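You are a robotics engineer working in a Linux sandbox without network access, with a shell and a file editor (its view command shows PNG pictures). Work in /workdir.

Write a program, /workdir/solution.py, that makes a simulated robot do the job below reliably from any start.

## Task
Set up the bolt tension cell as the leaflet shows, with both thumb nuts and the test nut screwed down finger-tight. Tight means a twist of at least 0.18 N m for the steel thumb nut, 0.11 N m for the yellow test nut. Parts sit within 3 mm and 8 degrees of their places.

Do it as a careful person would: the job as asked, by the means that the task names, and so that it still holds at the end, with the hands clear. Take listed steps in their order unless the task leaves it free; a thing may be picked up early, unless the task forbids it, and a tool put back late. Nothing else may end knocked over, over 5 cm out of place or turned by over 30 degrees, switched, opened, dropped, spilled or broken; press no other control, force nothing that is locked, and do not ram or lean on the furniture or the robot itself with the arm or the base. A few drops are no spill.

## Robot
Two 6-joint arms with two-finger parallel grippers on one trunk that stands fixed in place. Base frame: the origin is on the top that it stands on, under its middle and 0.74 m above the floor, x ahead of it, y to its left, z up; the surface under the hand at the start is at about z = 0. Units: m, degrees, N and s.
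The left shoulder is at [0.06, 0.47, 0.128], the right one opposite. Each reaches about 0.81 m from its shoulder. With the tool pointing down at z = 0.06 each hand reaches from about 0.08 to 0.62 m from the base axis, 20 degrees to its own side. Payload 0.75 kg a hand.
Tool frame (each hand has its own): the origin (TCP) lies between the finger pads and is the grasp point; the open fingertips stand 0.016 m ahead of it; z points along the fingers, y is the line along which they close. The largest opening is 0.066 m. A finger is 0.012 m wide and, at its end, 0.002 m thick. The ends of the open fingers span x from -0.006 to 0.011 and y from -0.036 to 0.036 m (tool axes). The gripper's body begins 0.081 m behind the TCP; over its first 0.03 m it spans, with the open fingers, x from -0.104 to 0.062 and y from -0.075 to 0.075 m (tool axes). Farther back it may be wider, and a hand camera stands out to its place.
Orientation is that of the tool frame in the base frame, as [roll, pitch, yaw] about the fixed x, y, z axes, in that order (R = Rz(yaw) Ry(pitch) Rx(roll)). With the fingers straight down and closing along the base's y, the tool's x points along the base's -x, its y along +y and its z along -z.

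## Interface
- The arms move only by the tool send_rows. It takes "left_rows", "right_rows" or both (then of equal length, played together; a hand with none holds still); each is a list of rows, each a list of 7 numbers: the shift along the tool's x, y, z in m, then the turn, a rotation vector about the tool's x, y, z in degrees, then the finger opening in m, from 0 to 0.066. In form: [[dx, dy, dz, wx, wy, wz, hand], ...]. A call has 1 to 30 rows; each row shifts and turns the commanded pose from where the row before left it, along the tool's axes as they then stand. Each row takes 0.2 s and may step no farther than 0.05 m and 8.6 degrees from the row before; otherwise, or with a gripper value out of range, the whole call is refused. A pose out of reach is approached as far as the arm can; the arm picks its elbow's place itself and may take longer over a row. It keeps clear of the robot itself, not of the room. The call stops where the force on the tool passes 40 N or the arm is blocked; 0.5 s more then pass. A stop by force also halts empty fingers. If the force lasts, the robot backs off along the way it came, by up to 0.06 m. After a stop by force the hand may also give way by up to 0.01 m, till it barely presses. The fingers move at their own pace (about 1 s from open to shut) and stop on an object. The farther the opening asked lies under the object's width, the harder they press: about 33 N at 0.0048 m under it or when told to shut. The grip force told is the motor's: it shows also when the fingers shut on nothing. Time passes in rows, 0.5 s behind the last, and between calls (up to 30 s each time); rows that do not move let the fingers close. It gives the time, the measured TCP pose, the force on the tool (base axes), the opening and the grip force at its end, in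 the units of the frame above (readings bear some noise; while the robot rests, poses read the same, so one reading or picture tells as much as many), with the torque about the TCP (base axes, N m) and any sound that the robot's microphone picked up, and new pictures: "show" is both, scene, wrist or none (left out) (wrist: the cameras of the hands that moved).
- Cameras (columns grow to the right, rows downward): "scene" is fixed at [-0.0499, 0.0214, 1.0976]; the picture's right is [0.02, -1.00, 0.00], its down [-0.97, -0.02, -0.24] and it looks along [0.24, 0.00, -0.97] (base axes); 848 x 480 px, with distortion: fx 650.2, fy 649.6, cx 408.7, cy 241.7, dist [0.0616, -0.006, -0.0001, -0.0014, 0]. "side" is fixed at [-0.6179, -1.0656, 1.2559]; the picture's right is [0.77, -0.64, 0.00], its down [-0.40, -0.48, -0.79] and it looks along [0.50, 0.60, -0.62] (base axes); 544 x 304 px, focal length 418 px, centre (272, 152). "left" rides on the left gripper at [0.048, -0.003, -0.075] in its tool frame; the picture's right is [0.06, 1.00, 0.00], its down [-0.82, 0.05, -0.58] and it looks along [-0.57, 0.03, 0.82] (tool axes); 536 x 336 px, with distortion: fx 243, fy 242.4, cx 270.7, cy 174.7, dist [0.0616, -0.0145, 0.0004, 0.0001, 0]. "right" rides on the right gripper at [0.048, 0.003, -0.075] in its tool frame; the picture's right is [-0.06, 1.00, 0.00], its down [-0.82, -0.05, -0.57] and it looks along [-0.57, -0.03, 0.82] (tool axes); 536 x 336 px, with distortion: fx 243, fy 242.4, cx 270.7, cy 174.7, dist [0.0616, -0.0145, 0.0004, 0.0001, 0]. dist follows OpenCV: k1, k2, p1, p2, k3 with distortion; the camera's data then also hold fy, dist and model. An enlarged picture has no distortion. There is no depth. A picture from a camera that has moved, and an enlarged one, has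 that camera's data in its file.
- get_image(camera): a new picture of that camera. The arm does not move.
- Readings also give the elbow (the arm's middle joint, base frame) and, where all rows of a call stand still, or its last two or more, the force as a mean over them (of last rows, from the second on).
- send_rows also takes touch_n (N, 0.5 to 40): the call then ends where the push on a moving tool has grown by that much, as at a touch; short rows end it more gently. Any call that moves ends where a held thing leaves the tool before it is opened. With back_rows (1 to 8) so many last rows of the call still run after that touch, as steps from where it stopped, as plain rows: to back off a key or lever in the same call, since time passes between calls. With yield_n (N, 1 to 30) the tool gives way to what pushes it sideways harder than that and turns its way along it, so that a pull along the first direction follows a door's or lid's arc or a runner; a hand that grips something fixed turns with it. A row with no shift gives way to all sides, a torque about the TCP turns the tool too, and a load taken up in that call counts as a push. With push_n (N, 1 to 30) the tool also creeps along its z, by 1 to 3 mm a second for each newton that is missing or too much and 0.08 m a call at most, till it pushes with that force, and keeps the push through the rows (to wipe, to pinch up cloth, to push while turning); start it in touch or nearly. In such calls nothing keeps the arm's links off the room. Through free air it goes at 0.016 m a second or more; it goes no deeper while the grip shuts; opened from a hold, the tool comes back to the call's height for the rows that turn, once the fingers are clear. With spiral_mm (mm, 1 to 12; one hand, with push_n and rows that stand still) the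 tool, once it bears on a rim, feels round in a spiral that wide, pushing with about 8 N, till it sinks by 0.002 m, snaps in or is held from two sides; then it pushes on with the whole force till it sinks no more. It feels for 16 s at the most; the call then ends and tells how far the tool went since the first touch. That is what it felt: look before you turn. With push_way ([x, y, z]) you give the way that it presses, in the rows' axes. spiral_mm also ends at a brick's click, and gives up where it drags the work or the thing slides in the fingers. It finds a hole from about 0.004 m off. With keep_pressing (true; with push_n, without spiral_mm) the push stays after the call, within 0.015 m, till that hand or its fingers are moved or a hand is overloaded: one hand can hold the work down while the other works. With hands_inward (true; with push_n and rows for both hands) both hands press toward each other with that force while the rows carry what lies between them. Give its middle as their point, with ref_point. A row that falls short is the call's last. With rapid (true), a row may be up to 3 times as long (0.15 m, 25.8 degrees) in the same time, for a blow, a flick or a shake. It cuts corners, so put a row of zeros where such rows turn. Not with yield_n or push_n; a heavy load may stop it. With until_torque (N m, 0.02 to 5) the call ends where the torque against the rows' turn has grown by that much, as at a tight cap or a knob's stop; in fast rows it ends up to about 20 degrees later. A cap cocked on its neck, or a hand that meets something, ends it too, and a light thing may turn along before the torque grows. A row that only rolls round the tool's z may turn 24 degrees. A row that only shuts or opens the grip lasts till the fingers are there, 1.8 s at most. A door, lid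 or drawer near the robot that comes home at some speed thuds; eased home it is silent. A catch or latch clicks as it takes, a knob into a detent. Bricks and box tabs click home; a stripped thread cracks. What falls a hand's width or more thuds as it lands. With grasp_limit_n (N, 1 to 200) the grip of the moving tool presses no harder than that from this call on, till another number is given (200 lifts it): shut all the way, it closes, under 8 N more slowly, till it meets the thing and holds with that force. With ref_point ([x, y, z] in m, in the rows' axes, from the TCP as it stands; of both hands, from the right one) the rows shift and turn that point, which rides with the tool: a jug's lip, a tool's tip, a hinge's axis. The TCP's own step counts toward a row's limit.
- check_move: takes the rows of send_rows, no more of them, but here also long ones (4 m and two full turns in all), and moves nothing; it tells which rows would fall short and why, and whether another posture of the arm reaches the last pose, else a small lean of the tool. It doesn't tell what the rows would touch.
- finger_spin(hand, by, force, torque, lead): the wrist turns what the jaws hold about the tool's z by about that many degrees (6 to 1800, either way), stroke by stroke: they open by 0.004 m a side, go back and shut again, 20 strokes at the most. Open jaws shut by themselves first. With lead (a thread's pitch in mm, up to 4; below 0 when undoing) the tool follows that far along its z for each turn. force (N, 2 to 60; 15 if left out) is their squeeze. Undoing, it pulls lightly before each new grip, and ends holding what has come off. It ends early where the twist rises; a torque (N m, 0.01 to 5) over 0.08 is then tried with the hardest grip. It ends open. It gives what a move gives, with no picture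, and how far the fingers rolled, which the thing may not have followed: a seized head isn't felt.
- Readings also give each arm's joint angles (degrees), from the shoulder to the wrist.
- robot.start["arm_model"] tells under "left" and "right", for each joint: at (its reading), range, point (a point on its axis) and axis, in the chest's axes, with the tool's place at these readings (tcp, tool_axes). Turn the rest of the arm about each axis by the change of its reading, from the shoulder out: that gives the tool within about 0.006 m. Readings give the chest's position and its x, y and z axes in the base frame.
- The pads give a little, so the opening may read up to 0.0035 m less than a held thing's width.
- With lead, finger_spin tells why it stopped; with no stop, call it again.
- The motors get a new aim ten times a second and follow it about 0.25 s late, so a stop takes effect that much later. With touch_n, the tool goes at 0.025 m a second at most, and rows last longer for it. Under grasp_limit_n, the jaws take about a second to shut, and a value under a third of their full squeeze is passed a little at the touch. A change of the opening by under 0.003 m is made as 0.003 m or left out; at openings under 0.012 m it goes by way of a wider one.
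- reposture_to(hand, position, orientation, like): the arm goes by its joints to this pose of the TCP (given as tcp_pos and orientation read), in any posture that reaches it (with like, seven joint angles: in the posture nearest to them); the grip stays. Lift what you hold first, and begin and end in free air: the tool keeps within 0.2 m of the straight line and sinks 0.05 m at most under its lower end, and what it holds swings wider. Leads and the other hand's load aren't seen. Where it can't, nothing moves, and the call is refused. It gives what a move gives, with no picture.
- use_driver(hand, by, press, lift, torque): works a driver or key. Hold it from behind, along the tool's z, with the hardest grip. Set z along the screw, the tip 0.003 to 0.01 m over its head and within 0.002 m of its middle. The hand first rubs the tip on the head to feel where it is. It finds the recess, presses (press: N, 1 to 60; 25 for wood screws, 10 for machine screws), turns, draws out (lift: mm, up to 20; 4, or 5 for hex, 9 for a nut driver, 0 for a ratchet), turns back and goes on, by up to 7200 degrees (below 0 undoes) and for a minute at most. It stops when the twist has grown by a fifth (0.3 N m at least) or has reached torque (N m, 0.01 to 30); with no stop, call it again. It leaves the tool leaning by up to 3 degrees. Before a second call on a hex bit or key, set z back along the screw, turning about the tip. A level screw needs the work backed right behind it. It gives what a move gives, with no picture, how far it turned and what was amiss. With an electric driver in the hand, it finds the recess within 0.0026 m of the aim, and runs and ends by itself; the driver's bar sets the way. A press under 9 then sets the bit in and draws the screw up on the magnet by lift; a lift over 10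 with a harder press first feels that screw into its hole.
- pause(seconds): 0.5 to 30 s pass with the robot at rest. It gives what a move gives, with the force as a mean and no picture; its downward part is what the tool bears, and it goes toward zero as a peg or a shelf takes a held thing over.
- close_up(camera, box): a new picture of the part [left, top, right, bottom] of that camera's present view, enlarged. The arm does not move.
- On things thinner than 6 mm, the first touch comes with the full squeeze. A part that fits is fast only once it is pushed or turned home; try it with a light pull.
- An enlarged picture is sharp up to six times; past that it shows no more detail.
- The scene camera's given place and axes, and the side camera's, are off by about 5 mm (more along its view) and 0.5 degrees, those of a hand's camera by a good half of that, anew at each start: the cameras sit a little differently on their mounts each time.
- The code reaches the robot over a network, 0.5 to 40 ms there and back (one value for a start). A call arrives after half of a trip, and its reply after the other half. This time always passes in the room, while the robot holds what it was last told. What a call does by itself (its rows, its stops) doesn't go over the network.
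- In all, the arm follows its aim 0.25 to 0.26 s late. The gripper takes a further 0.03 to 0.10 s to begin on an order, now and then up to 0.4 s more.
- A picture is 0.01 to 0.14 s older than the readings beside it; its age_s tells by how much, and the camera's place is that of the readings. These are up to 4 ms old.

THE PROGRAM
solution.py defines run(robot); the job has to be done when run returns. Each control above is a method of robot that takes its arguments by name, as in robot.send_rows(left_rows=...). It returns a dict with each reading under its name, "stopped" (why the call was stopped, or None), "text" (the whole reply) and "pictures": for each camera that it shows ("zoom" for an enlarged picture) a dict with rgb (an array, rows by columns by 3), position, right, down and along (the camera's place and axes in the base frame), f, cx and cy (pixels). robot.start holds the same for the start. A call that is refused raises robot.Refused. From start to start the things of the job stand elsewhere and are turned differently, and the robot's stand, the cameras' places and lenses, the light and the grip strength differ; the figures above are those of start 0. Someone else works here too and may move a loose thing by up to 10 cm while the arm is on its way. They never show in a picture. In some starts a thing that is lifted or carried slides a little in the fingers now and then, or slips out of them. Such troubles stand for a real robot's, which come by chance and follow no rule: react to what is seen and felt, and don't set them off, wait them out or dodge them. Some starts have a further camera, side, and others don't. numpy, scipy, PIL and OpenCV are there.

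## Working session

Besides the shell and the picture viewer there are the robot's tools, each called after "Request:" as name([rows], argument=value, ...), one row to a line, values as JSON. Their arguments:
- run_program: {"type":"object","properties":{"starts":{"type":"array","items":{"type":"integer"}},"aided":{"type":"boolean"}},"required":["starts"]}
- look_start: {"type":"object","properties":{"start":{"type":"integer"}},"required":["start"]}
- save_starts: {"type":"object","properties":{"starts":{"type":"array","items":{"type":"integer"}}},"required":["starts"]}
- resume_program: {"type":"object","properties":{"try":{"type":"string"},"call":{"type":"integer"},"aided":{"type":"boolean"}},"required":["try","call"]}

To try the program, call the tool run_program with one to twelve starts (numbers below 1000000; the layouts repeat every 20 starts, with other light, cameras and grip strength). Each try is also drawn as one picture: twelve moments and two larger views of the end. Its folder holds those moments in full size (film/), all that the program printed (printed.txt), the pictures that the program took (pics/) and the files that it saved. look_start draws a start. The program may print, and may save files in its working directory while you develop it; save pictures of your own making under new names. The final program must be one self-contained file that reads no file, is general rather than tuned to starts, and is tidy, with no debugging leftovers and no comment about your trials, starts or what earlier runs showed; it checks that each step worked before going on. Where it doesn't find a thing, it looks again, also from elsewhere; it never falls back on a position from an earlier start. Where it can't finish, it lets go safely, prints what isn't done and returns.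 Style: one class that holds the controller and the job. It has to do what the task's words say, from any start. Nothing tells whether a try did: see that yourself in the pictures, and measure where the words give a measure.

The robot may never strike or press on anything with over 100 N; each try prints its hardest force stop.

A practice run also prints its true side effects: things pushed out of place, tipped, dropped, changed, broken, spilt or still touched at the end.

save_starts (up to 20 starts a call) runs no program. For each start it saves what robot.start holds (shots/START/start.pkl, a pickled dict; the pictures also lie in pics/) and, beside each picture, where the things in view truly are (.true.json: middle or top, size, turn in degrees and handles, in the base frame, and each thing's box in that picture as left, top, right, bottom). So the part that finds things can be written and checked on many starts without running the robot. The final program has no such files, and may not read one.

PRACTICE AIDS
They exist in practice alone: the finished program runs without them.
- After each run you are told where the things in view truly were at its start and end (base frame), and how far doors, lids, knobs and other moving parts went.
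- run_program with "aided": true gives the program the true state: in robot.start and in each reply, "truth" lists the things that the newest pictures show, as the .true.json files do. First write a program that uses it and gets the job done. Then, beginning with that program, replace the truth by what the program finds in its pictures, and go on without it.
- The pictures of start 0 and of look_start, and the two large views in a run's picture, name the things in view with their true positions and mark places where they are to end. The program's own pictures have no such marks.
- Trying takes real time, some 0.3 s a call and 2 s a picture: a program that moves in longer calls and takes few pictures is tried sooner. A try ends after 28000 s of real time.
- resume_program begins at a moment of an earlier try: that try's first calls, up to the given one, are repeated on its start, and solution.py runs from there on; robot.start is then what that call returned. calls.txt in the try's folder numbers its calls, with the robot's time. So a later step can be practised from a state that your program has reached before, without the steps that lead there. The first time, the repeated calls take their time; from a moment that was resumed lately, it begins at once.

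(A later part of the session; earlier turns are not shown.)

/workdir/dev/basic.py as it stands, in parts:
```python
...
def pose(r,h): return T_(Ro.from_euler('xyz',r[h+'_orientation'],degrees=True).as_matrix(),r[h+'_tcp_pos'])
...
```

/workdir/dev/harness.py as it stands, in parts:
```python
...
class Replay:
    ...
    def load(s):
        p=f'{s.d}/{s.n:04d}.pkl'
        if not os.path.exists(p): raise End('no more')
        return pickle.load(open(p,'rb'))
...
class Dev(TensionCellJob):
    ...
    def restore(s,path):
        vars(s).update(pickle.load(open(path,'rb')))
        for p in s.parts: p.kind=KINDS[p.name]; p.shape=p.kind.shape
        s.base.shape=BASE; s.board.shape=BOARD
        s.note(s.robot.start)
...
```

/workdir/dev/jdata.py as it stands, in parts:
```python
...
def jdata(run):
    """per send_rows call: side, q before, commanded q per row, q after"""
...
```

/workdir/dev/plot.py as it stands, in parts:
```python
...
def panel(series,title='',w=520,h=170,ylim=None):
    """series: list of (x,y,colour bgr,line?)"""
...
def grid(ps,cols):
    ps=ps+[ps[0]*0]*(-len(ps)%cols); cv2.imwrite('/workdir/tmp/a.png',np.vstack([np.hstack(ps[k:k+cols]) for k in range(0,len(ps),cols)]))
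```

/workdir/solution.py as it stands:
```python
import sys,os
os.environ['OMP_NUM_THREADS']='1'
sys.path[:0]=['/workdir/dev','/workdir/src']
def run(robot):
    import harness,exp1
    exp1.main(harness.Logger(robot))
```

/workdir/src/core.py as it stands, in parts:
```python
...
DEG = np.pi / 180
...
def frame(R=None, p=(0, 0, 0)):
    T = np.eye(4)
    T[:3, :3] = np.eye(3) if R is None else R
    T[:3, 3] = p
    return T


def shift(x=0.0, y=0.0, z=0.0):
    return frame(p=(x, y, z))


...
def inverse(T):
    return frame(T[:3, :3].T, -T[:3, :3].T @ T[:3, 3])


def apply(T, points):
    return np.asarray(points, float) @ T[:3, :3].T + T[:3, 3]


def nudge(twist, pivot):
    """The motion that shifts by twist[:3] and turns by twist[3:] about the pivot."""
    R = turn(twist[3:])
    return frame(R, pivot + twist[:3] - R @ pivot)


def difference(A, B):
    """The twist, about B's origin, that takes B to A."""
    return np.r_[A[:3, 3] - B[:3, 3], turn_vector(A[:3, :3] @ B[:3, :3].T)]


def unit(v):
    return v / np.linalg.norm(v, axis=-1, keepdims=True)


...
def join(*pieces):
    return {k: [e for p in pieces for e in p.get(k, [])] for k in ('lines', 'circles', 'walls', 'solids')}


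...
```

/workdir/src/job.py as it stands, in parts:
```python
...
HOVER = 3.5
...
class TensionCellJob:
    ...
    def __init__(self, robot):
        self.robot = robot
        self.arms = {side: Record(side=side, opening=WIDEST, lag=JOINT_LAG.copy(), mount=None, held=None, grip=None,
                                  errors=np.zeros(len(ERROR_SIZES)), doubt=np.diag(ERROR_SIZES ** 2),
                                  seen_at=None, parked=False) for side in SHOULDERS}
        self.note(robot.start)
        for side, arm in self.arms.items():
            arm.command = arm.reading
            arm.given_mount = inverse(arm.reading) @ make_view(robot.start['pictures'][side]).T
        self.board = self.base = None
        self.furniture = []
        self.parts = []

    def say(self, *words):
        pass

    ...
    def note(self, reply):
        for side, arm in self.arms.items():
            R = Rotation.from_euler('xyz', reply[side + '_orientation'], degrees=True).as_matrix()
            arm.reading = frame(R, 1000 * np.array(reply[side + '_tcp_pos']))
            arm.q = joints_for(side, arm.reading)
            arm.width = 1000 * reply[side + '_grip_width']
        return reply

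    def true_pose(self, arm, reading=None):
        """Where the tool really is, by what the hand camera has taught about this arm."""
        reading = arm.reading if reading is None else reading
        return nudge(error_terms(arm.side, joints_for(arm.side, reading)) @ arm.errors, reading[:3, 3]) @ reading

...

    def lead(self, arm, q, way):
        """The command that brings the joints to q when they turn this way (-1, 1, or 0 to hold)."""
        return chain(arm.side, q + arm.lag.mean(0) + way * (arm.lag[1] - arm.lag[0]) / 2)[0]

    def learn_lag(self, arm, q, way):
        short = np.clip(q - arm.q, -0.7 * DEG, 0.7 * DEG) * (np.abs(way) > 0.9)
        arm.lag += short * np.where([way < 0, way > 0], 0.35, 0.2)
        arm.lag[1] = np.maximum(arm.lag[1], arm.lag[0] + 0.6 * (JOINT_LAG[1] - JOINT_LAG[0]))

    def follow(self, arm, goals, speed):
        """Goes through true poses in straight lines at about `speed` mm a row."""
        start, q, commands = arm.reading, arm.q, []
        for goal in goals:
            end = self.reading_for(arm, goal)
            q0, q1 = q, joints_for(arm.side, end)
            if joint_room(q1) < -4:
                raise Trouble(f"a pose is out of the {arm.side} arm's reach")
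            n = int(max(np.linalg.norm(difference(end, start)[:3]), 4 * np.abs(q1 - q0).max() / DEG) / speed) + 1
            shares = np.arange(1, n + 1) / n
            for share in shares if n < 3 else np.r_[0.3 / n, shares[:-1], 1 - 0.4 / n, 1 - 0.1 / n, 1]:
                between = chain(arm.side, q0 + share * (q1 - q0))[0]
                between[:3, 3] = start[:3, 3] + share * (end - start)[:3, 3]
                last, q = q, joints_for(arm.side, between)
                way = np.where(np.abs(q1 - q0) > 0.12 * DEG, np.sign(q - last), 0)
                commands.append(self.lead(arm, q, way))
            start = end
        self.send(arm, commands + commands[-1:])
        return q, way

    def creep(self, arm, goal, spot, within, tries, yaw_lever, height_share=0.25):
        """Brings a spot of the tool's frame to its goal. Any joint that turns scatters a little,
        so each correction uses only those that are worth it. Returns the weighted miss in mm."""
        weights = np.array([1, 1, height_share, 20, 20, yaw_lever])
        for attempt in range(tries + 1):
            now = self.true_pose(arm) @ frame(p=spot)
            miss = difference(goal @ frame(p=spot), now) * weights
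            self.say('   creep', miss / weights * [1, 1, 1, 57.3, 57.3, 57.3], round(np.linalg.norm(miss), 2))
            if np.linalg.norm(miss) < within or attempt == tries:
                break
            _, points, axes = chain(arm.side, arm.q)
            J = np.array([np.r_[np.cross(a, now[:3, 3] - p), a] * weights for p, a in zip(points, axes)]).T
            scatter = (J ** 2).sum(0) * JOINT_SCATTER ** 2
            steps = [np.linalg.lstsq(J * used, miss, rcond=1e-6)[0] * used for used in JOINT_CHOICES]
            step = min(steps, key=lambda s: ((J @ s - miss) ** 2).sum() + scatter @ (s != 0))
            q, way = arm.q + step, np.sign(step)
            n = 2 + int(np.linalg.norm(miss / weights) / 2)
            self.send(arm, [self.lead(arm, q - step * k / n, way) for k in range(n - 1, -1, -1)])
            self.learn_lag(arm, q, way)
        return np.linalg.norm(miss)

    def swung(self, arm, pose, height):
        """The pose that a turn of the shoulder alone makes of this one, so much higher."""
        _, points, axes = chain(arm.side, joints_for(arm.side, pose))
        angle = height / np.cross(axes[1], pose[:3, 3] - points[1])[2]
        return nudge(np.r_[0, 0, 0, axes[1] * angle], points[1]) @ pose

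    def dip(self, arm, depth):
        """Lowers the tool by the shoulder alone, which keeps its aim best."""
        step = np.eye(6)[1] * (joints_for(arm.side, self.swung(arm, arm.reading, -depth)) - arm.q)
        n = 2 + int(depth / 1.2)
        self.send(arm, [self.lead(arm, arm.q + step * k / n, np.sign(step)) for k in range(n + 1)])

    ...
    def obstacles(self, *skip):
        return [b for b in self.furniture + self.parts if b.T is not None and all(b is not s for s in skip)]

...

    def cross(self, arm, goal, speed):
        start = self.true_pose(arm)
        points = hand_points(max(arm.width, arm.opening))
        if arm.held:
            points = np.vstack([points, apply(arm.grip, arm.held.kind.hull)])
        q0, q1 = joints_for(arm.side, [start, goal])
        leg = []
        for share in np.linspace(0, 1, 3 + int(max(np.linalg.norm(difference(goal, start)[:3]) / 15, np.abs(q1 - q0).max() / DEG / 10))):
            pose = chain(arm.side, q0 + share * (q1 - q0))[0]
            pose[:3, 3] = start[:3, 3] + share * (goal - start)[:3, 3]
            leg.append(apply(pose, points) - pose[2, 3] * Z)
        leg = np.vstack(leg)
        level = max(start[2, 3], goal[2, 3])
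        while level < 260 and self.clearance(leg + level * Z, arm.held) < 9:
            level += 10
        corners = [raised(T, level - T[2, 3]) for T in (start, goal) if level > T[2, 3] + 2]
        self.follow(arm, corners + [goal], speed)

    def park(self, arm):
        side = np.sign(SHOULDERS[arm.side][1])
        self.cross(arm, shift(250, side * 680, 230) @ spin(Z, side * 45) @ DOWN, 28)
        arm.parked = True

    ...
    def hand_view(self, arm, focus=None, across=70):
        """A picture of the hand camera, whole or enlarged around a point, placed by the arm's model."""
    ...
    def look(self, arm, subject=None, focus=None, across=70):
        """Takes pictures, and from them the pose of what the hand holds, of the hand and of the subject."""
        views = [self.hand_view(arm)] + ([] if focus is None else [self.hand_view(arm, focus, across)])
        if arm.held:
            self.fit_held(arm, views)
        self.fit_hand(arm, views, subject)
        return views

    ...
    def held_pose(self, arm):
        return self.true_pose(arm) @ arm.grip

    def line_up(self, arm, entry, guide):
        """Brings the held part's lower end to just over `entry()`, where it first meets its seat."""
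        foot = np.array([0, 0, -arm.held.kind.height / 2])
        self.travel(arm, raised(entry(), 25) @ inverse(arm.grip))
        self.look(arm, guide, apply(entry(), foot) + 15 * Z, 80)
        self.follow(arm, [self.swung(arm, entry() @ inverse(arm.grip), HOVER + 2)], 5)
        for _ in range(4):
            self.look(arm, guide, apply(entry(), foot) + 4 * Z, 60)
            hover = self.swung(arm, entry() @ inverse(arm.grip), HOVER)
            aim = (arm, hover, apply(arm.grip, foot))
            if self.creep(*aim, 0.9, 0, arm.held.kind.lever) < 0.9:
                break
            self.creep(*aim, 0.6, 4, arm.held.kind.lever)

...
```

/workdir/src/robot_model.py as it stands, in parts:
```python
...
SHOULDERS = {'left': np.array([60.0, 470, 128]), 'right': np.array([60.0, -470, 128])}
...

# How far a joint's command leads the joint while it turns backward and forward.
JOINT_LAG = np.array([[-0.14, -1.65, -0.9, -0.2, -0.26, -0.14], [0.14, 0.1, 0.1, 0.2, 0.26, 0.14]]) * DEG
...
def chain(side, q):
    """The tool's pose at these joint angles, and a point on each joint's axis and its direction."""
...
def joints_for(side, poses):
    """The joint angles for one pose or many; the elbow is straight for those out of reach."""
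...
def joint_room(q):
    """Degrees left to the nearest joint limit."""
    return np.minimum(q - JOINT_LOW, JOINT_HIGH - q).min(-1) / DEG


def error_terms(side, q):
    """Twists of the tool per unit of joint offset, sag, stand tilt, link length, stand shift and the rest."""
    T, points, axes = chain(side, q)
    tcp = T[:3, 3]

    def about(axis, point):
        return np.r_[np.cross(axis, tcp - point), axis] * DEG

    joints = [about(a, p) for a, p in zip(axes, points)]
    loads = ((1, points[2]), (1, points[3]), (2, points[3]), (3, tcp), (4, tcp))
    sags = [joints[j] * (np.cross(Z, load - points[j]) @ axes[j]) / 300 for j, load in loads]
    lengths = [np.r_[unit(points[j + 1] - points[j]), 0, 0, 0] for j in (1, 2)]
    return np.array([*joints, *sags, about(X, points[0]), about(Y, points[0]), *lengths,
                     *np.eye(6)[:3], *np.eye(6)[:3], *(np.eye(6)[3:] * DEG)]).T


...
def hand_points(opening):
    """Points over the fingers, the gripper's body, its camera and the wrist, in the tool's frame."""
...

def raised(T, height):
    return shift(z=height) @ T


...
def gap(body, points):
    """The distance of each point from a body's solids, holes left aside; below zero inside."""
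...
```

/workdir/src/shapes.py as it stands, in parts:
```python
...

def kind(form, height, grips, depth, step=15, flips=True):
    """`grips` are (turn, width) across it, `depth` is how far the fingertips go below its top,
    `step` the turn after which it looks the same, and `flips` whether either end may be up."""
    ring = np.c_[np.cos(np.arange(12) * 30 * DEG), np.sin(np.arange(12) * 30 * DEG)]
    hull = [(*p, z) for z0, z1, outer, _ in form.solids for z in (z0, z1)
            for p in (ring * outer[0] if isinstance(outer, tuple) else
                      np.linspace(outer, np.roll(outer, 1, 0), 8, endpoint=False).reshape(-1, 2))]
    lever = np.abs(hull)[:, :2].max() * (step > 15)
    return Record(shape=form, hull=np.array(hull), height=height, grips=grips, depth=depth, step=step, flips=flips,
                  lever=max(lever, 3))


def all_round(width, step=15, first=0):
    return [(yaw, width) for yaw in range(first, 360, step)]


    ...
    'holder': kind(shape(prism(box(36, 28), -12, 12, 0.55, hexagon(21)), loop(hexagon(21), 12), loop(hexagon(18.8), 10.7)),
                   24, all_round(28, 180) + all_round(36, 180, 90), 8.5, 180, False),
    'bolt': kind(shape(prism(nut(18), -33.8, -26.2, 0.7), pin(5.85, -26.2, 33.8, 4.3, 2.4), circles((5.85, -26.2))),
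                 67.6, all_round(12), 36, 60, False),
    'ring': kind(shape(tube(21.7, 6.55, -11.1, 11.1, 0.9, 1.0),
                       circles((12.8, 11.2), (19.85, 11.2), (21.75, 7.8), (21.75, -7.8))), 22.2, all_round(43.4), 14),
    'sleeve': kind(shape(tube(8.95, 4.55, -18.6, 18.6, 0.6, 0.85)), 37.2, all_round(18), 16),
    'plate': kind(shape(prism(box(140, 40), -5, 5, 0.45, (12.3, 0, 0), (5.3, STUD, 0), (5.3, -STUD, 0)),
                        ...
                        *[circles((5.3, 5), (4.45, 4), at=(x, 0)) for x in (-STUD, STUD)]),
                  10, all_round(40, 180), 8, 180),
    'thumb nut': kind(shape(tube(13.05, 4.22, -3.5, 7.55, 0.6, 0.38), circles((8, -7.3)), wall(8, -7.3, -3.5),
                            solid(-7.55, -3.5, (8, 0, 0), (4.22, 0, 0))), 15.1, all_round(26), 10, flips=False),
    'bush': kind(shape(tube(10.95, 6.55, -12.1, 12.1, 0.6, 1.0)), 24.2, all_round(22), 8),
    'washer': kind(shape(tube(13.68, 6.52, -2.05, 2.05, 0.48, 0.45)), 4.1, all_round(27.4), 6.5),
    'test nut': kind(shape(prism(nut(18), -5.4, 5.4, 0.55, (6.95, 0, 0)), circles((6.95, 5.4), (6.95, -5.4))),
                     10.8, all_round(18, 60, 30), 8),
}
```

```bash
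cd /workdir && cat dev/jdata.py dev/plot.py; cat runs/012_start3/calls.txt | sed -n '120,130p' | cut -c1-200; grep -n "look " runs/012_start3/say.txt | cut -c1-120 | sed -n '13,200p' | awk 'NR%2==0'
```

```text
from harness import *
import sys
def jdata(run):
    """per send_rows call: side, q before, commanded q per row, q after"""
    out=[]; files=sorted(glob.glob(f'/workdir/runs/{run}/log/[0-9]*.pkl')); cmd={}; q={}
    def rd(r,h): return frame(Rotation.from_euler('xyz',r[h+'_orientation'],degrees=True).as_matrix(),1000*np.array(r[h+'_tcp_pos']))
    for n,f in enumerate(files):
        nm,k,r=pickle.load(open(f,'rb'))
        if nm=='start':
            for h in SHOULDERS: cmd[h]=rd(r,h); q[h]=joints_for(h,cmd[h])
            t=r['time']; continue
        if 'time' not in r: continue
        for h in SHOULDERS:
            if h+'_rows' in k:
                c0=joints_for(h,cmd[h]); cs=[]
                for row in k[h+'_rows']:
                    cmd[h]=cmd[h]@frame(turn(np.array(row[3:6])*DEG),np.array(row[:3])*1000); cs.append(joints_for(h,cmd[h]))
                out.append(dict(n=n,h=h,q0=q[h]/DEG,c0=c0/DEG,cs=np.array(cs)/DEG,q1=joints_for(h,rd(r,h))/DEG,dt=r['time']-t,F=r[h+'_contact_force'],w=r[h+'_grip_width']))
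            q[h]=joints_for(h,rd(r,h))
            if 'commanded pose is now' in r['text']: cmd[h]=rd(r,h)
        t=r['time']
    return out
if __name__=='__main__':
    for d in jdata(sys.argv[1]):
        if int(sys.argv[2])<=d['n']<=int(sys.argv[3]): print(d['n'],d['h'][0],'%2d %.1f'%(len(d['cs']),d['dt']),'dc',d['cs'][-1]-d['c0'],'dq',d['q1']-d['q0'],'e',d['cs'][-1]-d['q1'])
import numpy as np,cv2
def panel(series,title='',w=520,h=170,ylim=None):
    """series: list of (x,y,colour bgr,line?)"""
    im=np.full((h,w,3),255,np.uint8); xs=np.concatenate([np.asarray(s[0],float) for s in series]); ys=np.concatenate([np.asarray(s[1],float) for s in series])
    y0,y1=ylim or (ys.min(),ys.max()+1e-9); x0,x1=xs.min(),xs.max()+1e-9
    f=lambda x,y:(int(45+(x-x0)/(x1-x0)*(w-55)),int(h-10-(y-y0)/(y1-y0)*(h-28)))
    for y in np.linspace(y0,y1,5): cv2.line(im,f(x0,y),f(x1,y),(225,225,225)); cv2.putText(im,'%.2f'%y,(0,f(x0,y)[1]+4),0,.38,(0,0,0))
    for x,y,c,line in series:
        P=[f(a,b) for a,b in zip(x,y)]
        for k,p in enumerate(P):
            if line and k: cv2.line(im,P[k-1],p,c)
            elif not line: cv2.circle(im,p,2,c,-1)
    cv2.putText(im,title,(50,12),0,.42,(0,0,0)); return im
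def grid(ps,cols):
    ps=ps+[ps[0]*0]*(-len(ps)%cols); cv2.imwrite('/workdir/tmp/a.png',np.vstack([np.hstack(ps[k:k+cols]) for k in range(0,len(ps),cols)]))
120 199.1 s close_up
121 199.1 s close_up
122 205.6 s send_rows
123 205.7 s close_up
124 205.7 s close_up
125 208.7 s send_rows
126 208.7 s close_up
127 208.7 s close_up
128 211.5 s send_rows
129 213.5 s send_rows
130 215.2 s send_rows
18:[50]   look right 0.74 1700 [-0.01 -0.12  0.06 -0.06  0.04  0.02] [0.07 0.21 0.1  0.1  0.08 0.03]
28:[60]   look right 0.72 1019 [-0.14 -0.07 -0.15  0.11 -0.21 -0.1 ] [0.04 0.06 0.04 0.06 0.03 0.03]
36:[67]   look right 0.75 835 [-0.01 -0.02  0.24  0.02  0.01 -0.  ] [0.03 0.03 0.03 0.05 0.03 0.04]
44:[80]   look left 0.74 714 [ 0.19 -0.2   0.54 -0.34  0.04 -0.2 ] [0.27 0.39 0.2  0.12 0.15 0.05]
53:[90]   look left 0.83 102 [-0.24 -0.48  0.12  0.14 -0.21 -0.03] [0.2  0.26 0.26 0.16 0.17 0.1 ]
57:[96]   look left 0.79 2023 [ 0.02  0.15  0.16 -0.01  0.08 -0.  ] [0.05 0.04 0.05 0.04 0.03 0.03]
69:[109]   look left 0.77 2700 [-0.04 -0.01 -0.31 -0.03  0.01 -0.06] [0.06 0.06 0.06 0.04 0.04 0.03]
74:[115]   look left 0.83 1780 [ 0.22  0.3   0.18  0.08 -0.09  0.02] [0.39 0.24 0.18 0.13 0.16 0.13]
83:[124]   look left 0.79 1650 [ 0.17  0.15 -0.03 -0.1  -0.   -0.03] [0.1  0.12 0.11 0.05 0.05 0.04]
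93:[133]   look left 0.79 1537 [-0.24  0.03  0.06  0.02 -0.04 -0.01] [0.07 0.1  0.09 0.04 0.04 0.04]
104:[145]   look left 0.79 3127 [ 0.37  0.02 -0.19 -0.03  0.   -0.09] [0.05 0.05 0.06 0.04 0.03 0.03]
109:[151]   look left 0.82 1462 [ 0.24 -0.02  0.27  0.03  0.04  0.01] [0.1  0.06 0.06 0.06 0.09 0.04]
120:[162]   look left 0.82 1176 [ 0.07 -0.33 -0.08  0.06  0.16  0.07] [0.09 0.1  0.09 0.05 0.04 0.03]
130:[171]   look left 0.83 1040 [-0.29  0.13 -0.09 -0.02  0.04  0.08] [0.08 0.1  0.07 0.06 0.05 0.03]
140:[185]   look right 0.82 1003 [-0.45 -0.58 -0.62 -0.08  0.03  0.01] [0.19 0.27 0.26 0.16 0.11 0.08]
148:[194]   look right 0.83 267 [ 0.   -0.05  0.13  0.02  0.   -0.  ] [0.2  0.23 0.31 0.16 0.17 0.08]
152:[200]   look right 0.81 1171 [ 0.06  0.18  0.15 -0.03 -0.05 -0.05] [0.09 0.09 0.07 0.05 0.05 0.04]
165:[214]   look right 0.78 2050 [ 0.32 -0.47 -0.31  0.08  0.08 -0.  ] [0.03 0.04 0.05 0.03 0.02 0.03]
170:[220]   look right 0.76 1667 [ 0.07  0.23 -0.39  0.21 -0.36  0.11] [0.17 0.11 0.12 0.06 0.09 0.05]
178:[228]   look right 0.77 973 [-0.08  0.   -0.29  0.01  0.03 -0.09] [0.09 0.16 0.08 0.04 0.04 0.03]
185:[239]   look right 0.76 2490 [-0.1   0.27 -0.13  0.04 -0.04  0.03] [0.08 0.15 0.06 0.04 0.04 0.02]
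190:[247]   look left 0.75 1111 [-0.32 -0.    0.43 -0.02 -0.04  0.04] [0.52 0.1  0.19 0.13 0.13 0.05]
202:[259]   look left 0.84 1718 [-0.06 -0.07  0.03  0.03  0.02  0.01] [0.07 0.08 0.08 0.05 0.04 0.03]
```

```bash
cd /workdir && python3 - <<'EOF'
s=open('dev/jdata.py').read()
s=s.replace("""        for h in SHOULDERS:
            if h+'_rows' in k:""","""        if nm=='reposture_to': cmd[k['hand']]=frame(Rotation.from_euler('xyz',k['orientation'],degrees=True).as_matrix(),1000*np.array(k['position']))
        for h in SHOULDERS:
            if h+'_rows' in k:""")
s=s.replace("""'dc',d['cs'][-1]-d['c0'],'dq',d['q1']-d['q0'],'e',d['cs'][-1]-d['q1'])""","""'q',d['q1'][1:3].round(),'dq',(d['q1']-d['q0'])[[0,1,2,4]],'e',d['cs'][-1]-d['q1'],'w%d'%(1000*d['w']),d['F'])""")
open('dev/jdata.py','w').write(s)
EOF
./py dev/jdata.py 012_start3 75 180 | sed 's/  */ /g'
```

```text
75 r 30 7.5 q [-22. 112.] dq [-90.74 -56.08 43.59 11.52] e [ 0.14 0.22 -0.78 0.08 -0.44 0.34] w39 [-2.0, 1.5, -1.5]
76 r 6 1.8 q [-13. 104.] dq [-15.32 8.96 -7.68 -1.55] e [-0.07 -0.08 -0.75 -0.03 -0.04 0.17] w39 [-1.9, 2.2, -1.8]
77 l 30 6.7 q [16. 72.] dq [-88.26 30.21 -31.94 -7.42] e [ 0.2 -2.31 0.33 -0.09 -0.5 0.2 ] w35 [4.2, -3.3, 0.8]
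78 l 7 1.9 q [18. 86.] dq [ -0.02 1.61 13.68 -15.6 ] e [ 0.12 -0.36 0.13 0.03 -0.17 -0.15] w35 [0.8, -0.9, 0.9]
81 l 7 2.9 q [19. 89.] dq [ 0.04 1.23 2.78 -3.91] e [ 0.06 -0.25 0.19 0.06 -0.35 -0.23] w23 [1.4, -1.3, 1.2]
84 l 14 3.9 q [22. 93.] dq [ 0.04 2.69 4.42 -7. ] e [-0.04 -0.04 -0.26 -0.03 -0.15 0.09] w23 [0.4, -0.7, 2.0]
85 l 3 1.2 q [22. 93.] dq [-0.01 -0.04 0.01 -0.25] e [ 0. -1.83 -0.4 -0.27 -0.44 0.34] w23 [1.4, 0.4, -0.7]
86 l 2 0.9 q [22. 93.] dq [ 0.02 -0.04 0.01 -0.07] e [-0.02 -1.85 -0.42 0.03 -0.43 -0.07] w23 [-1.6, 1.8, -1.1]
87 l 2 1.3 q [22. 93.] dq [ 0.03 0.05 -0.1 -0.05] e [-0.05 -1.91 -0.32 0. -0.38 -0.08] w10 [-0.4, -0.1, 0.2]
88 l 8 2.2 q [21. 91.] dq [ 0.03 -0.51 -2.26 3.5 ] e [ 0. -2.76 -0.37 -0.11 -0.06 0.31] w10 [-0.2, 0.1, -2.1]
91 l 21 5.4 q [36. 57.] dq [-21.2 14.83 -33.44 16.87] e [-0.27 -0.75 -0.38 0.01 0.06 0.19] w10 [-3.7, 5.8, -1.9]
94 l 8 3.4 q [36. 61.] dq [-0.16 0.09 3.47 -3.84] e [-0.15 -2.27 0.24 -0.16 -0.41 -0.25] w10 [3.3, -4.5, 0.5]
97 l 3 2.0 q [36. 61.] dq [-0.01 -0.01 0.09 -0.26] e [ 0.01 -1.89 -0.51 -0.46 0.19 0.3 ] w10 [2.3, -5.8, 0.3]
98 l 2 0.9 q [36. 61.] dq [-0.01 -0.03 0.1 -0.14] e [ 0.01 -0.88 -0.47 -0.27 0.04 -0.19] w10 [0.2, -1.0, 0.8]
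99 l 2 1.0 q [36. 61.] dq [ 0.01 -0.03 -0.12 0.5 ] e [-0.01 -1.97 -0.28 -0.09 -0.11 0.22] w10 [3.1, -4.2, 0.3]
100 l 2 0.9 q [36. 61.] dq [-0.01 0.07 -0.03 -0.39] e [ 0.01 -1.02 -0.38 -0.1 -0.27 0.02] w10 [-0.4, 1.1, -1.5]
103 l 7 2.9 q [37. 61.] dq [-0.01 0.94 0.11 -0.12] e [ 0.01 -0.41 -0.52 -0.05 -0. 0.01] w10 [-1.9, 4.2, -0.5]
104 l 3 1.1 q [37. 61.] dq [ 0.01 0.09 -0.12 -0.19] e [-0.07 0.21 -0.38 0.26 -0.03 -0.05] w10 [-1.1, 2.7, 8.4]
105 l 2 1.0 q [37. 61.] dq [-0.01 -0.04 0.01 0.12] e [ 0.01 -0.91 -0.41 -0.1 -0.25 0.09] w10 [-2.0, 6.3, -1.5]
106 l 2 1.1 q [37. 61.] dq [ 0.03 0.03 -0.03 -0.05] e [-0.02 -0.94 -0.37 0.13 -0.2 -0.01] w22 [1.1, -0.8, 0.6]
107 l 10 2.5 q [37. 56.] dq [ 0.05 -0.24 -4.75 5.72] e [-0.01 -2.53 -1.28 0.04 0.41 -0.01] w22 [-0.1, 0.0, -1.7]
110 l 21 5.8 q [ 0. 120.] dq [ 31.46 -36.51 63.39 -27.13] e [-0.08 -0.22 0.05 -0.16 -0.08 -0.24] w65 [1.1, -0.1, 2.0]
113 l 7 3.0 q [ 2. 122.] dq [-0.07 1.93 1.97 -3.73] e [ 0.05 -0.06 0.3 0.05 -0.68 0.08] w55 [0.8, -0.4, 2.0]
116 l 10 3.2 q [ 5. 123.] dq [-0.05 2.62 1.78 -4.5 ] e [ 0.35 -0.26 0.07 -0.31 -0.12 0.64] w55 [-0.2, -0.1, 1.0]
117 l 2 1.0 q [ 5. 123.] dq [ 0.04 0.01 -0.02 0.03] e [-0.05 -0.95 -0.38 0.36 -0.16 -0.38] w55 [0.7, -0.3, 1.4]
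118 l 2 1.6 q [ 5. 123.] dq [-0.1 -0.03 0.04 -0.11] e [ 0.05 -0.91 -0.42 0.3 -0.05 -0.13] w42 [0.1, 0.0, 0.5]
119 l 8 2.2 q [ 3. 122.] dq [-0.03 -2.25 -1.25 3.4 ] e [ 0.06 -1.99 -1.21 -0.23 0.66 0.4 ] w42 [0.4, 0.9, -5.0]
122 l 27 6.5 q [37. 49.] dq [-32.21 34.37 -73.5 39.3 ] e [-0.1 -0.19 -1.68 0.02 0.66 0.23] w42 [-3.9, 7.4, -4.2]
125 l 8 3.1 q [37. 53.] dq [-0.03 0.06 4.66 -4.49] e [ 0.06 -2.93 0.03 -0.03 -0.45 0.03] w42 [3.6, -6.5, -2.2]
128 l 6 2.8 q [37. 54.] dq [ 0.03 -0.05 0.44 -0.49] e [-0.04 -2.75 -0.83 0. 0.35 -0.04] w42 [2.2, -5.4, -1.7]
129 l 7 2.0 q [37. 54.] dq [-0.02 -0.08 -0.15 0.27] e [ 0.02 -3.12 -0.23 -0.12 -0.41 -0.13] w42 [-0.9, 1.9, -5.6]
130 l 6 1.7 q [37. 54.] dq [ 0.01 -0.08 0.07 -0.17] e [-0.01 -3.24 -0.46 0.01 0.03 0.04] w42 [1.5, -2.8, -3.4]
131 l 6 1.9 q [37. 54.] dq [ 0.03 -0.3 -0.02 -0.01] e [-0.03 -3.19 -0.39 -0.04 -0.1 0.14] w42 [4.2, -5.0, -2.0]
134 l 4 2.3 q [36. 54.] dq [-0. -0.2 0.21 -0.16] e [ 0.01 -3.16 -0.65 0.06 0.06 -0.58] w42 [-0.7, -1.1, -4.4]
135 l 4 1.3 q [36. 54.] dq [-0. -0.32 -0.01 -0.08] e [-0.01 -3.12 -0.4 0.19 -0.04 -0.53] w42 [4.4, -7.2, 0.0]
138 l 7 3.0 q [36. 54.] dq [-0.01 0.23 0.26 -0.2 ] e [ 0.01 -0.43 -0.63 0.04 0.06 -0.08] w42 [0.4, -1.4, -1.0]
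139 l 7 1.9 q [37. 55.] dq [-0.03 0.5 0.87 -0.85] e [-0.01 -0.92 0.13 0.02 -0.6 0.34] w42 [-1.2, 1.0, -1.8]
140 l 25 5.6 q [38. 62.] dq [-0.06 1.19 7.09 -8.68] e [ 0. -0.65 0.54 0.07 -0.87 0.14] w42 [-0.6, -1.1, 12.3]
141 l 2 0.9 q [38. 62.] dq [ 0.02 -0.04 0.04 -0.01] e [-0.02 -1.79 -0.46 0.04 -0.11 -0.21] w42 [-1.3, 2.1, -3.8]
142 l 2 1.1 q [38. 62.] dq [ 0. -0.05 -0.17 0.12] e [-0.02 -1.74 -0.3 0.03 -0.22 -0.2 ] w54 [-1.9, 3.3, -2.0]
143 l 10 2.6 q [36. 58.] dq [ 0.07 -1.63 -4.23 5.36] e [-0.03 -2.46 -1.43 0.06 0.62 -0.1 ] w54 [-0.1, -0.2, -2.9]
146 l 10 3.7 q [25. 79.] dq [ -4.82 -11.46 20.92 0.93] e [-0.01 -0.44 0.5 0.15 -0.65 -0.08] w41 [0.1, -0.1, 1.6]
149 l 8 3.1 q [26. 82.] dq [-0.06 1.06 3.14 -4.61] e [ 0.01 -0.08 -0.21 -0.03 0.04 0.16] w29 [0.4, -1.5, 1.5]
152 l 11 3.6 q [27. 84.] dq [-0.01 1.52 1.93 -3.45] e [-0.09 -0.2 -0.12 0.17 0.07 -0.25] w29 [0.5, -0.8, 2.0]
153 l 3 1.2 q [28. 84.] dq [-0.06 0.07 0.08 -0.37] e [ 0.05 -0.26 -0.49 -0.17 0.24 0.03] w29 [-1.7, 1.0, 0.6]
154 l 3 1.2 q [28. 84.] dq [-0.01 0.02 0.03 0.05] e [ 0. -0.21 -0.43 -0.17 0.43 0.13] w29 [1.5, -1.3, 0.9]
155 l 3 1.1 q [28. 84.] dq [-0.02 0.34 0.01 0.35] e [ 0.03 -0.46 -0.39 0.01 0.13 0.29] w29 [-1.1, 3.2, 0.0]
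156 l 2 1.3 q [28. 84.] dq [ 0.02 0.15 -0.09 0.15] e [ 0.01 -0.61 -0.3 -0.1 -0.02 0.12] w16 [-0.8, 2.7, 0.2]
157 l 8 2.2 q [26. 82.] dq [-0.04 -1.64 -1.93 3.37] e [ 0.07 -2.61 -0.7 -0.12 -0.05 0.07] w16 [-0.5, -0.3, -3.0]
160 l 15 4.3 q [33. 56.] dq [ 7.81 6.28 -25.74 19.57] e [ 0.26 0.08 -1.66 -0.24 0.71 -0.05] w16 [-3.5, 6.5, -3.1]
163 l 8 3.0 q [32. 62.] dq [-0.03 -0.46 5.74 -5.49] e [ 0.11 -0.14 -1.56 -0.01 0.78 0.35] w16 [1.5, -2.7, 1.5]
166 l 4 2.2 q [32. 62.] dq [ 0.02 -0. -0.02 -0.58] e [-0.02 -1.63 -1.53 -0.03 0.53 -0.24] w16 [-0.6, 2.3, -2.6]
167 l 4 1.5 q [32. 61.] dq [-0.01 -0.44 -0.29 0.12] e [ 0.01 -2.85 -0.29 -0.01 -0.18 -0.05] w16 [2.2, -3.6, -0.2]
168 l 2 0.9 q [32. 61.] dq [-0.06 0.11 -0.07 0.23] e [ 0.06 -0.38 -0.49 0.08 0.16 0.2 ] w16 [-3.0, 3.6, -2.4]
169 l 2 1.0 q [32. 61.] dq [ 0.03 0.11 -0.07 0.12] e [-0.03 -1.75 -0.49 0.05 -0.2 -0.22] w16 [1.1, -0.6, -1.1]
172 l 8 2.8 q [33. 61.] dq [-0.03 0.55 0.08 -0.34] e [ 0.03 -0.23 -0.65 0.11 0.26 0.07] w16 [-2.1, 2.0, 2.5]
173 l 11 2.8 q [33. 60.] dq [ 0.17 0.68 -1.28 0.78] e [ 0.14 -0.12 -0.14 -0.1 -0.32 0.3 ] w16 [-1.5, 2.3, 5.8]
174 l 9 2.3 q [34. 61.] dq [-0.01 0.62 1.21 -1.12] e [-0. -0.66 0.37 0.07 -0.42 0.05] w16 [0.3, -1.0, 0.6]
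175 l 22 5.0 q [35. 67.] dq [-0.06 1.31 5.75 -7.08] e [-0.01 -0.34 0.21 0.01 -0.58 -0.18] w16 [0.2, -0.6, 11.4]
176 l 2 0.9 q [35. 67.] dq [ 0.01 0. -0.02 0.02] e [-0. -1.63 -0.55 -0.01 -0.09 0.06] w16 [-0.3, 0.4, -1.8]
177 l 2 1.2 q [35. 67.] dq [-0.02 -0.07 0.11 -0.14] e [ 0.01 -1.56 -0.66 -0.01 0.04 0.07] w28 [-0.1, -0.6, -0.1]
178 l 10 2.5 q [34. 62.] dq [ 0.06 -1.35 -5.46 6.31] e [-0.02 -2.86 -0.04 -0.06 -0.38 0.14] w28 [0.9, -1.2, -1.4]
```

```bash
cd /workdir && cat > tmp/lagfit.py <<'EOF'
from harness import *
from jdata import jdata
from scipy.optimize import least_squares
import plot
MASS={28:.17,11:.065,43:.23,17:.055,40:.40,25:.045}
D=[]
for run in('011_start3','011_start17','012_start3','012_start17'):
    f=f'tmp/jd_{run}.pkl'
    if not os.path.exists(f):
        ds=jdata(run)
        for d in ds:
            nm,k,r=pickle.load(open(f'runs/{run}/log/{d["n"]:04d}.pkl','rb')); d['grip']=r[d['h']+'_grip_force']
        pickle.dump(ds,open(f,'wb'))
    for d in pickle.load(open(f,'rb')):
        d['m']=MASS.get(round(d['w']*1000),0) if d['grip']>10 else 0; d['run']=run; D.append(d)
def levers(h,q):
    T,p,a=chain(h,q*DEG); 
    L=lambda j,x: np.cross(Z,x-p[j])@a[j]/300*-1
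    return np.array([L(1,p[2]),L(1,p[3]),L(1,T[:3,3]),L(2,p[3]),L(2,T[:3,3]),L(4,T[:3,3])])
for d in D: d['L']=levers(d['h'],d['q1'])
ps=[]
for jn,li in((1,2),(2,4),(4,5),(0,2),(3,2),(5,2)):
  for arms in(('011_start3','012_start3'),('011_start17','012_start17')):
    ser=[]
    for d in D:
        if d['run'] not in arms or len(d['cs'])<6: continue
        c=d['cs'][:,jn]; dirn=np.sign(c[-1]-c[-5]); k=len(c)-5
        while k>0 and (c[k]-c[k-1])*dirn>-0.02: k-=1
        if abs(c[-1]-c[k])<(4.5 if jn==1 else 3) or d['F'][2]>6: continue
        col=(0,0,255) if dirn>0 else (255,0,0)
        if d['h']=='left': col=(0,160,255) if dirn>0 else (255,200,0)
        if d['m']>0.1: col=(0,0,0)
        ser.append(([abs(d['L'][li]) if jn!=4 else d['L'][li]],[c[-1]-d['q1'][jn]],col,False))
    ps.append(plot.panel(ser,f'j{jn} {arms[0]}',w=600,h=200))
plot.grid(ps,2)
EOF
./py tmp/lagfit.py
```

```text
(no output)
```

View /workdir/tmp/a.png

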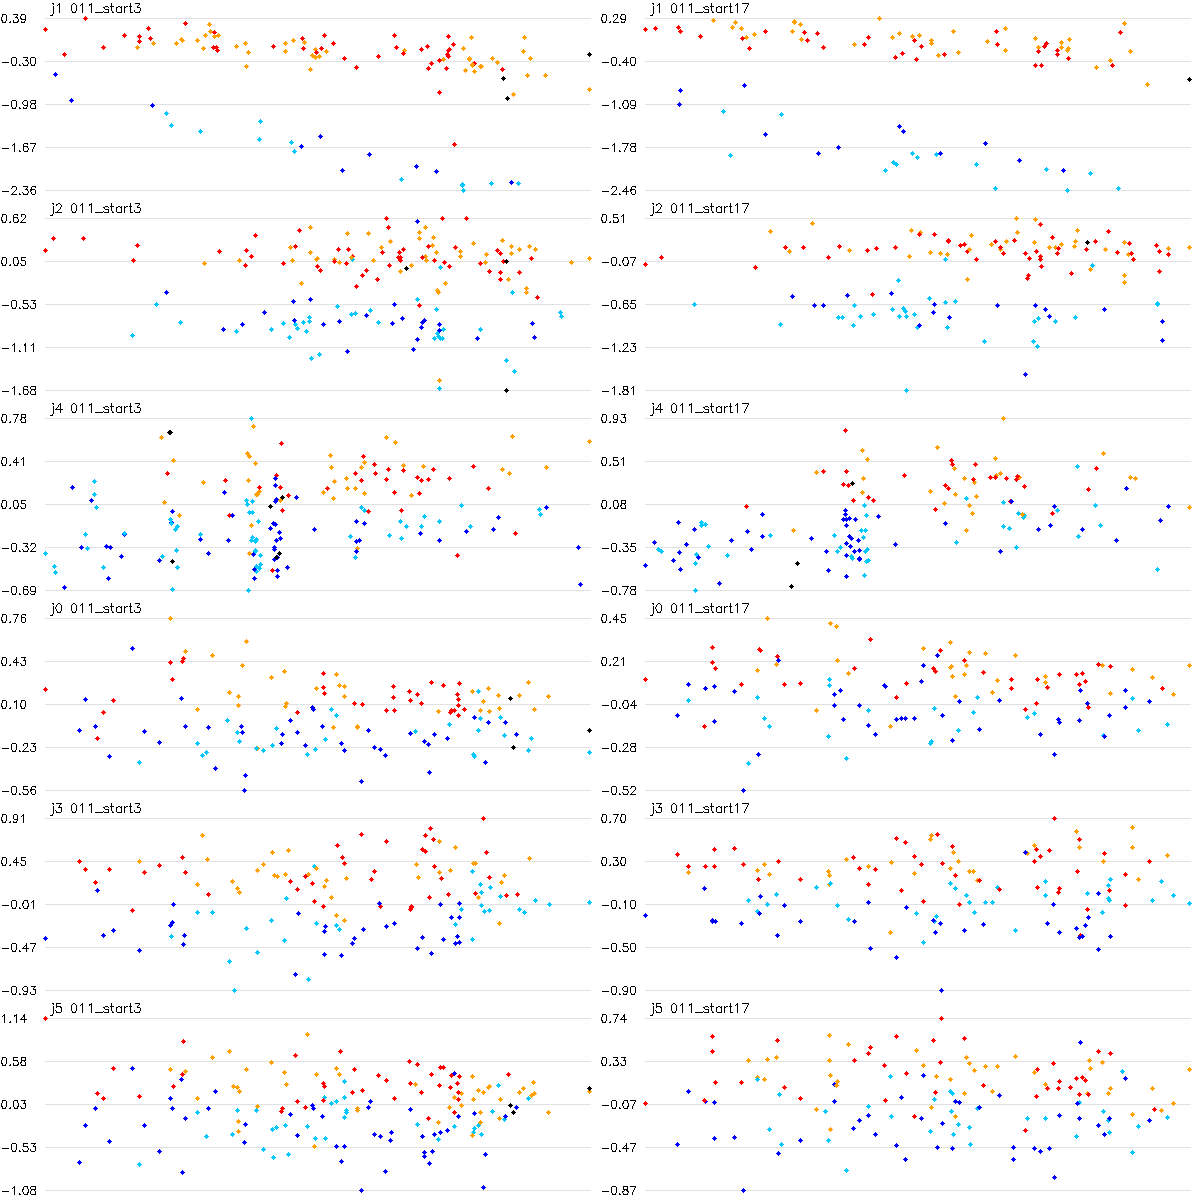

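```bash
cd /workdir && cat >> tmp/lagfit.py <<'EOF'
def sim(x,jn,feat):
    res=[]
    for d in D:
        if d['F'][2]>6 : continue
        f=feat(d); n=len(f); lo,hi=x[:n]@f,x[n:]@f
        q=d['q0'][jn]
        for c in d['cs'][:,jn]: q=min(max(q,c-hi),c-lo)
        res.append(q-d['q1'][jn])
    return np.array(res)
for name,jn,feat,x0 in(('sh const',1,lambda d:np.array([1.]),[-1.6,.1]),
   ('sh L',1,lambda d:np.array([1,d['L'][2],d['m']*d['L'][2]]),[-.5,-1,0,.3,-.2,0]),
   ('sh LL',1,lambda d:np.array([1,d['L'][0],d['L'][2],d['m']*d['L'][2]]),[-.5,0,-1,0,.3,0,-.2,0]),
   ('el const',2,lambda d:np.array([1.]),[-.9,.1]),
   ('el L',2,lambda d:np.array([1,d['L'][4],d['m']*d['L'][4]]),[-.9,0,0,.1,0,0]),
   ('j5',4,lambda d:np.array([1,d['L'][5]]),[-.3,0,.3,0]),
   ('j1',0,lambda d:np.array([1.]),[-.1,.1]),('j4',3,lambda d:np.array([1.]),[-.1,.1]),('j6',5,lambda d:np.array([1.]),[-.1,.1])):
    r=least_squares(sim,x0,args=(jn,feat),loss='soft_l1',f_scale=.15)
    print(name,r.x.reshape(2,-1).tolist().__repr__() and r.x.reshape(2,-1).ravel(),'rms %.3f'%np.sqrt(np.mean(r.fun**2)),'p95 %.2f'%np.percentile(abs(r.fun),95),len(r.fun))
print(np.array([d['L'] for d in D]).min(0),np.array([d['L'] for d in D]).max(0))
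EOF
./py tmp/lagfit.py
```

```text
sh const [-2.19 -0.08] rms 0.303 p95 0.67 824
sh L [-0.12  1.44  1.03  0.47  0.47  0.21] rms 0.162 p95 0.34 824
sh LL [-0.89  1.24  0.51  0.95  0.3   0.29  0.24  0.24] rms 0.147 p95 0.30 824
el const [-0.78  0.1 ] rms 0.200 p95 0.41 824
el L [-0.51  0.32  0.27  0.15  0.06 -0.11] rms 0.198 p95 0.41 824
j5 [-0.27  0.38  0.24  0.24] rms 0.196 p95 0.41 824
j1 [-0.16  0.19] rms 0.098 p95 0.22 824
j4 [-0.17  0.23] rms 0.170 p95 0.35 824
j6 [-0.22  0.22] rms 0.210 p95 0.44 824
[-0.93 -1.92 -1.88 -1.   -1.25 -0.29] [ 0.39 -0.46 -0.42 -0.53 -0.36  0.45]
```

```bash
cd /workdir && python3 - <<'EOF'
s=open('src/robot_model.py').read()
a=s.index("# How far a joint's command"); b=s.index('JOINT_SCATTER')
s=s[:a]+s[b:]
s=s.replace('''def error_terms(side, q):''','''def joint_lag(side, q, load):
    """How far each joint's command has to lead it while it turns backward and forward, with a load in kg."""
    T, points, axes = chain(side, q)
    elbow, tool = (np.cross(p - points[1], -Z) @ axes[1] / 300 for p in (points[2], T[:3, 3]))
    backward = [-0.16, -0.89 - 1.24 * elbow - (0.51 + 0.95 * load) * tool, -0.78 - 0.4 * load, -0.2, -0.27, -0.22]
    forward = [0.18, 0.3 - 0.29 * elbow - (0.24 + 0.3 * load) * tool, 0.1, 0.2, 0.24, 0.22]
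    return np.array([backward, forward]) * DEG


def error_terms(side, q):''')
open('src/robot_model.py','w').write(s)

s=open('src/job.py').read()
s=s.replace("lag=JOINT_LAG.copy()","lag=np.zeros((2, 6))")
a=s.index("    def lead(self"); b=s.index("    def follow(self")
s=s[:a]+'''    def lead(self, arm, q, way):
        """The command that brings the joints to q when they turn this way (-1, 1, or 0 to hold)."""
        lag = joint_lag(arm.side, q, arm.held.kind.mass if arm.held else 0) + arm.lag
        return chain(arm.side, q + lag.mean(0) + way * (lag[1] - lag[0]) / 2)[0]

    def learn_lag(self, arm, q, way):
        short = np.clip(q - arm.q, -0.6 * DEG, 0.6 * DEG) * (np.abs(way) > 0.9)
        arm.lag = 0.95 * arm.lag + short * np.where([way < 0, way > 0], 0.35, 0.2)

'''+s[b:]
a=s.index("    def cross(self"); b=s.index("    def park(self")
s=s[:a]+'''    def cross(self, arm, goal, speed):
        start = self.true_pose(arm)
        arm.lag *= 0.5
        points = hand_points(max(arm.width, arm.opening))
        if arm.held:
            points = np.vstack([points, apply(arm.grip, arm.held.kind.hull)])
        q0, q1 = joints_for(arm.side, [start, goal])
        n = 3 + int(max(np.linalg.norm((goal - start)[:2, 3]) / 12, np.abs(q1 - q0).max() / DEG / 8))
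        poses = np.array([between(arm.side, start, goal, share) for share in np.linspace(0, 1, n)])
        clouds = np.array([apply(pose, points) for pose in poses])
        lifts, low = np.zeros(n), np.arange(n)
        while len(low) and lifts.max() < 220:
            raised_clouds = clouds[low] + lifts[low, None, None] * Z
            low = low[np.min([gap(b, raised_clouds).min(1) for b in self.obstacles(arm.held)], 0) < 12]
            lifts[low] += 8
        lifts = np.maximum(lifts, np.maximum(np.r_[lifts[1:], 0], np.r_[0, lifts[:-1]]))
        corners = [within_reach(arm.side, raised(poses[k], lifts[k])) for k in arch(lifts) if lifts[k] > 0]
        self.follow(arm, corners + [goal], speed)

'''+s[b:]
s=s.replace('''                between = chain(arm.side, q0 + share * (q1 - q0))[0]
                between[:3, 3] = start[:3, 3] + share * (end - start)[:3, 3]
                last, q = q, joints_for(arm.side, between)''','''                last, q = q, joints_for(arm.side, between(arm.side, start, end, share))''')
s=s.replace("self.swung(arm, entry() @ inverse(arm.grip), HOVER + 2)","self.swung(arm, entry() @ inverse(arm.grip), HOVER + 2.5)")
open('src/job.py','w').write(s)

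s=open('src/robot_model.py').read()
s=s.replace('''def raised(T, height):''','''def between(side, A, B, share):
    """A pose on the straight line from A to B, turned as the joints would turn it."""
    q0, q1 = joints_for(side, [A, B])
    return frame(chain(side, q0 + share * (q1 - q0))[0][:3, :3], A[:3, 3] + share * (B - A)[:3, 3])


def within_reach(side, pose):
    """The pose, leant towards or away from the shoulder as little as the arm needs to get there."""
    axis = unit(np.cross(pose[:3, 3] - SHOULDERS[side], Z))
    leant = np.array([nudge(np.r_[0, 0, 0, axis * a * DEG], pose[:3, 3]) @ pose for a in sorted(range(-30, 31, 3), key=abs)])
    return leant[np.argmax(np.minimum(joint_room(joints_for(side, leant)), 3))]


def arch(heights):
    """The indices of the corners of the lowest arch over these heights."""
    corners = [0]
    while corners[-1] < len(heights) - 1:
        k = corners[-1]
        slopes = (heights[k + 1:] - heights[k]) / np.arange(1, len(heights) - k)
        corners.append(len(heights) - 1 - int(np.argmax(slopes[::-1])))
    return corners


def raised(T, height):''')
open('src/robot_model.py','w').write(s)

s=open('src/shapes.py').read()
s=s.replace("def kind(form, height, grips, depth,","def kind(form, height, mass, grips, depth,").replace("height=height, grips","height=height, mass=mass, grips")
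for a,b in(("24, all_round(28","24, 0.17, all_round(28"),("67.6, all","67.6, 0.07, all"),("22.2, all","22.2, 0.23, all"),("37.2, all","37.2, 0.05, all"),("10, all_round(40","10, 0.4, all_round(40"),("15.1, all","15.1, 0.04, all"),("24.2, all","24.2, 0.05, all"),("4.1, all","4.1, 0.01, all"),("10.8, all","10.8, 0.02, all")):
    assert a in s,a; s=s.replace(a,b)
open('src/shapes.py','w').write(s)
EOF
cat > dev/exp4.py <<'EOF'
from harness import *
import exp1
def txt(r): return ' | '.join(l for l in r['text'].splitlines() if not any(k in l for k in('right_','chest','elbow','Pictures','picture')))[:700]
def main(robot):
    st=pickle.load(open('/workdir/runs/012_start3/log/0000.pkl','rb'))[2]
    now=robot.start; robot.start=st
    j=Dev(robot); j.restore('/workdir/runs/012_start3/log/state_0262.pkl')
    arm=j.arms['left']; arm.reading=None
    st0=pickle.load(open('/workdir/runs/012_start3/log/0260.pkl','rb'))[2]
    j.note(st0 if 'time' in st0 else now)
    for a in j.arms.values(): a.lag=np.zeros((2,6))
    entry=j.base.T@shift(-55,0,88.8+7.55)
    def where(tag,r=None):
        j.say(tag,difference(j.held_pose(arm),entry)[:3],'q',arm.q/DEG,'F',robot.last['left_contact_force'],robot.last['left_moment'],'w',arm.width)
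        if r: j.say(txt(r))
    j.dip(arm,j.held_pose(arm)[2,3]-entry[2,3]+5); where('dipped')
    j.look(arm,None,entry[:3,3],60); where('looked')
    for k in range(3):
        arm.command=raised(arm.command,-1.5)
        r=j.note(robot.send_rows(left_rows=[[0,0,.0015,0,0,0,0]]+[[0,0,0,0,0,12,0]]*4)); where('rolled',r)
    j.look(arm,None,entry[:3,3],60); where('looked')
    for k in range(3):
        r=j.note(robot.finger_spin(hand='left',by=720,force=20,lead=1.25,torque=0.3)); where('spun',r)
        j.hand_view(arm,entry[:3,3],60)
    r=j.note(robot.send_rows(left_rows=[[0,0,-.01,0,0,0,.04]]*4)); where('up',r)
    j.hand_view(arm,entry[:3,3],60)
EOF
sed -i 's/exp1/exp4/g' solution.py; ./py -c "
import pickle
for n in (259,260,261,262): print(n,pickle.load(open(f'runs/012_start3/log/{n:04d}.pkl','rb'))[0])"
```

```text
259 close_up
260 send_rows
261 close_up
262 close_up
```

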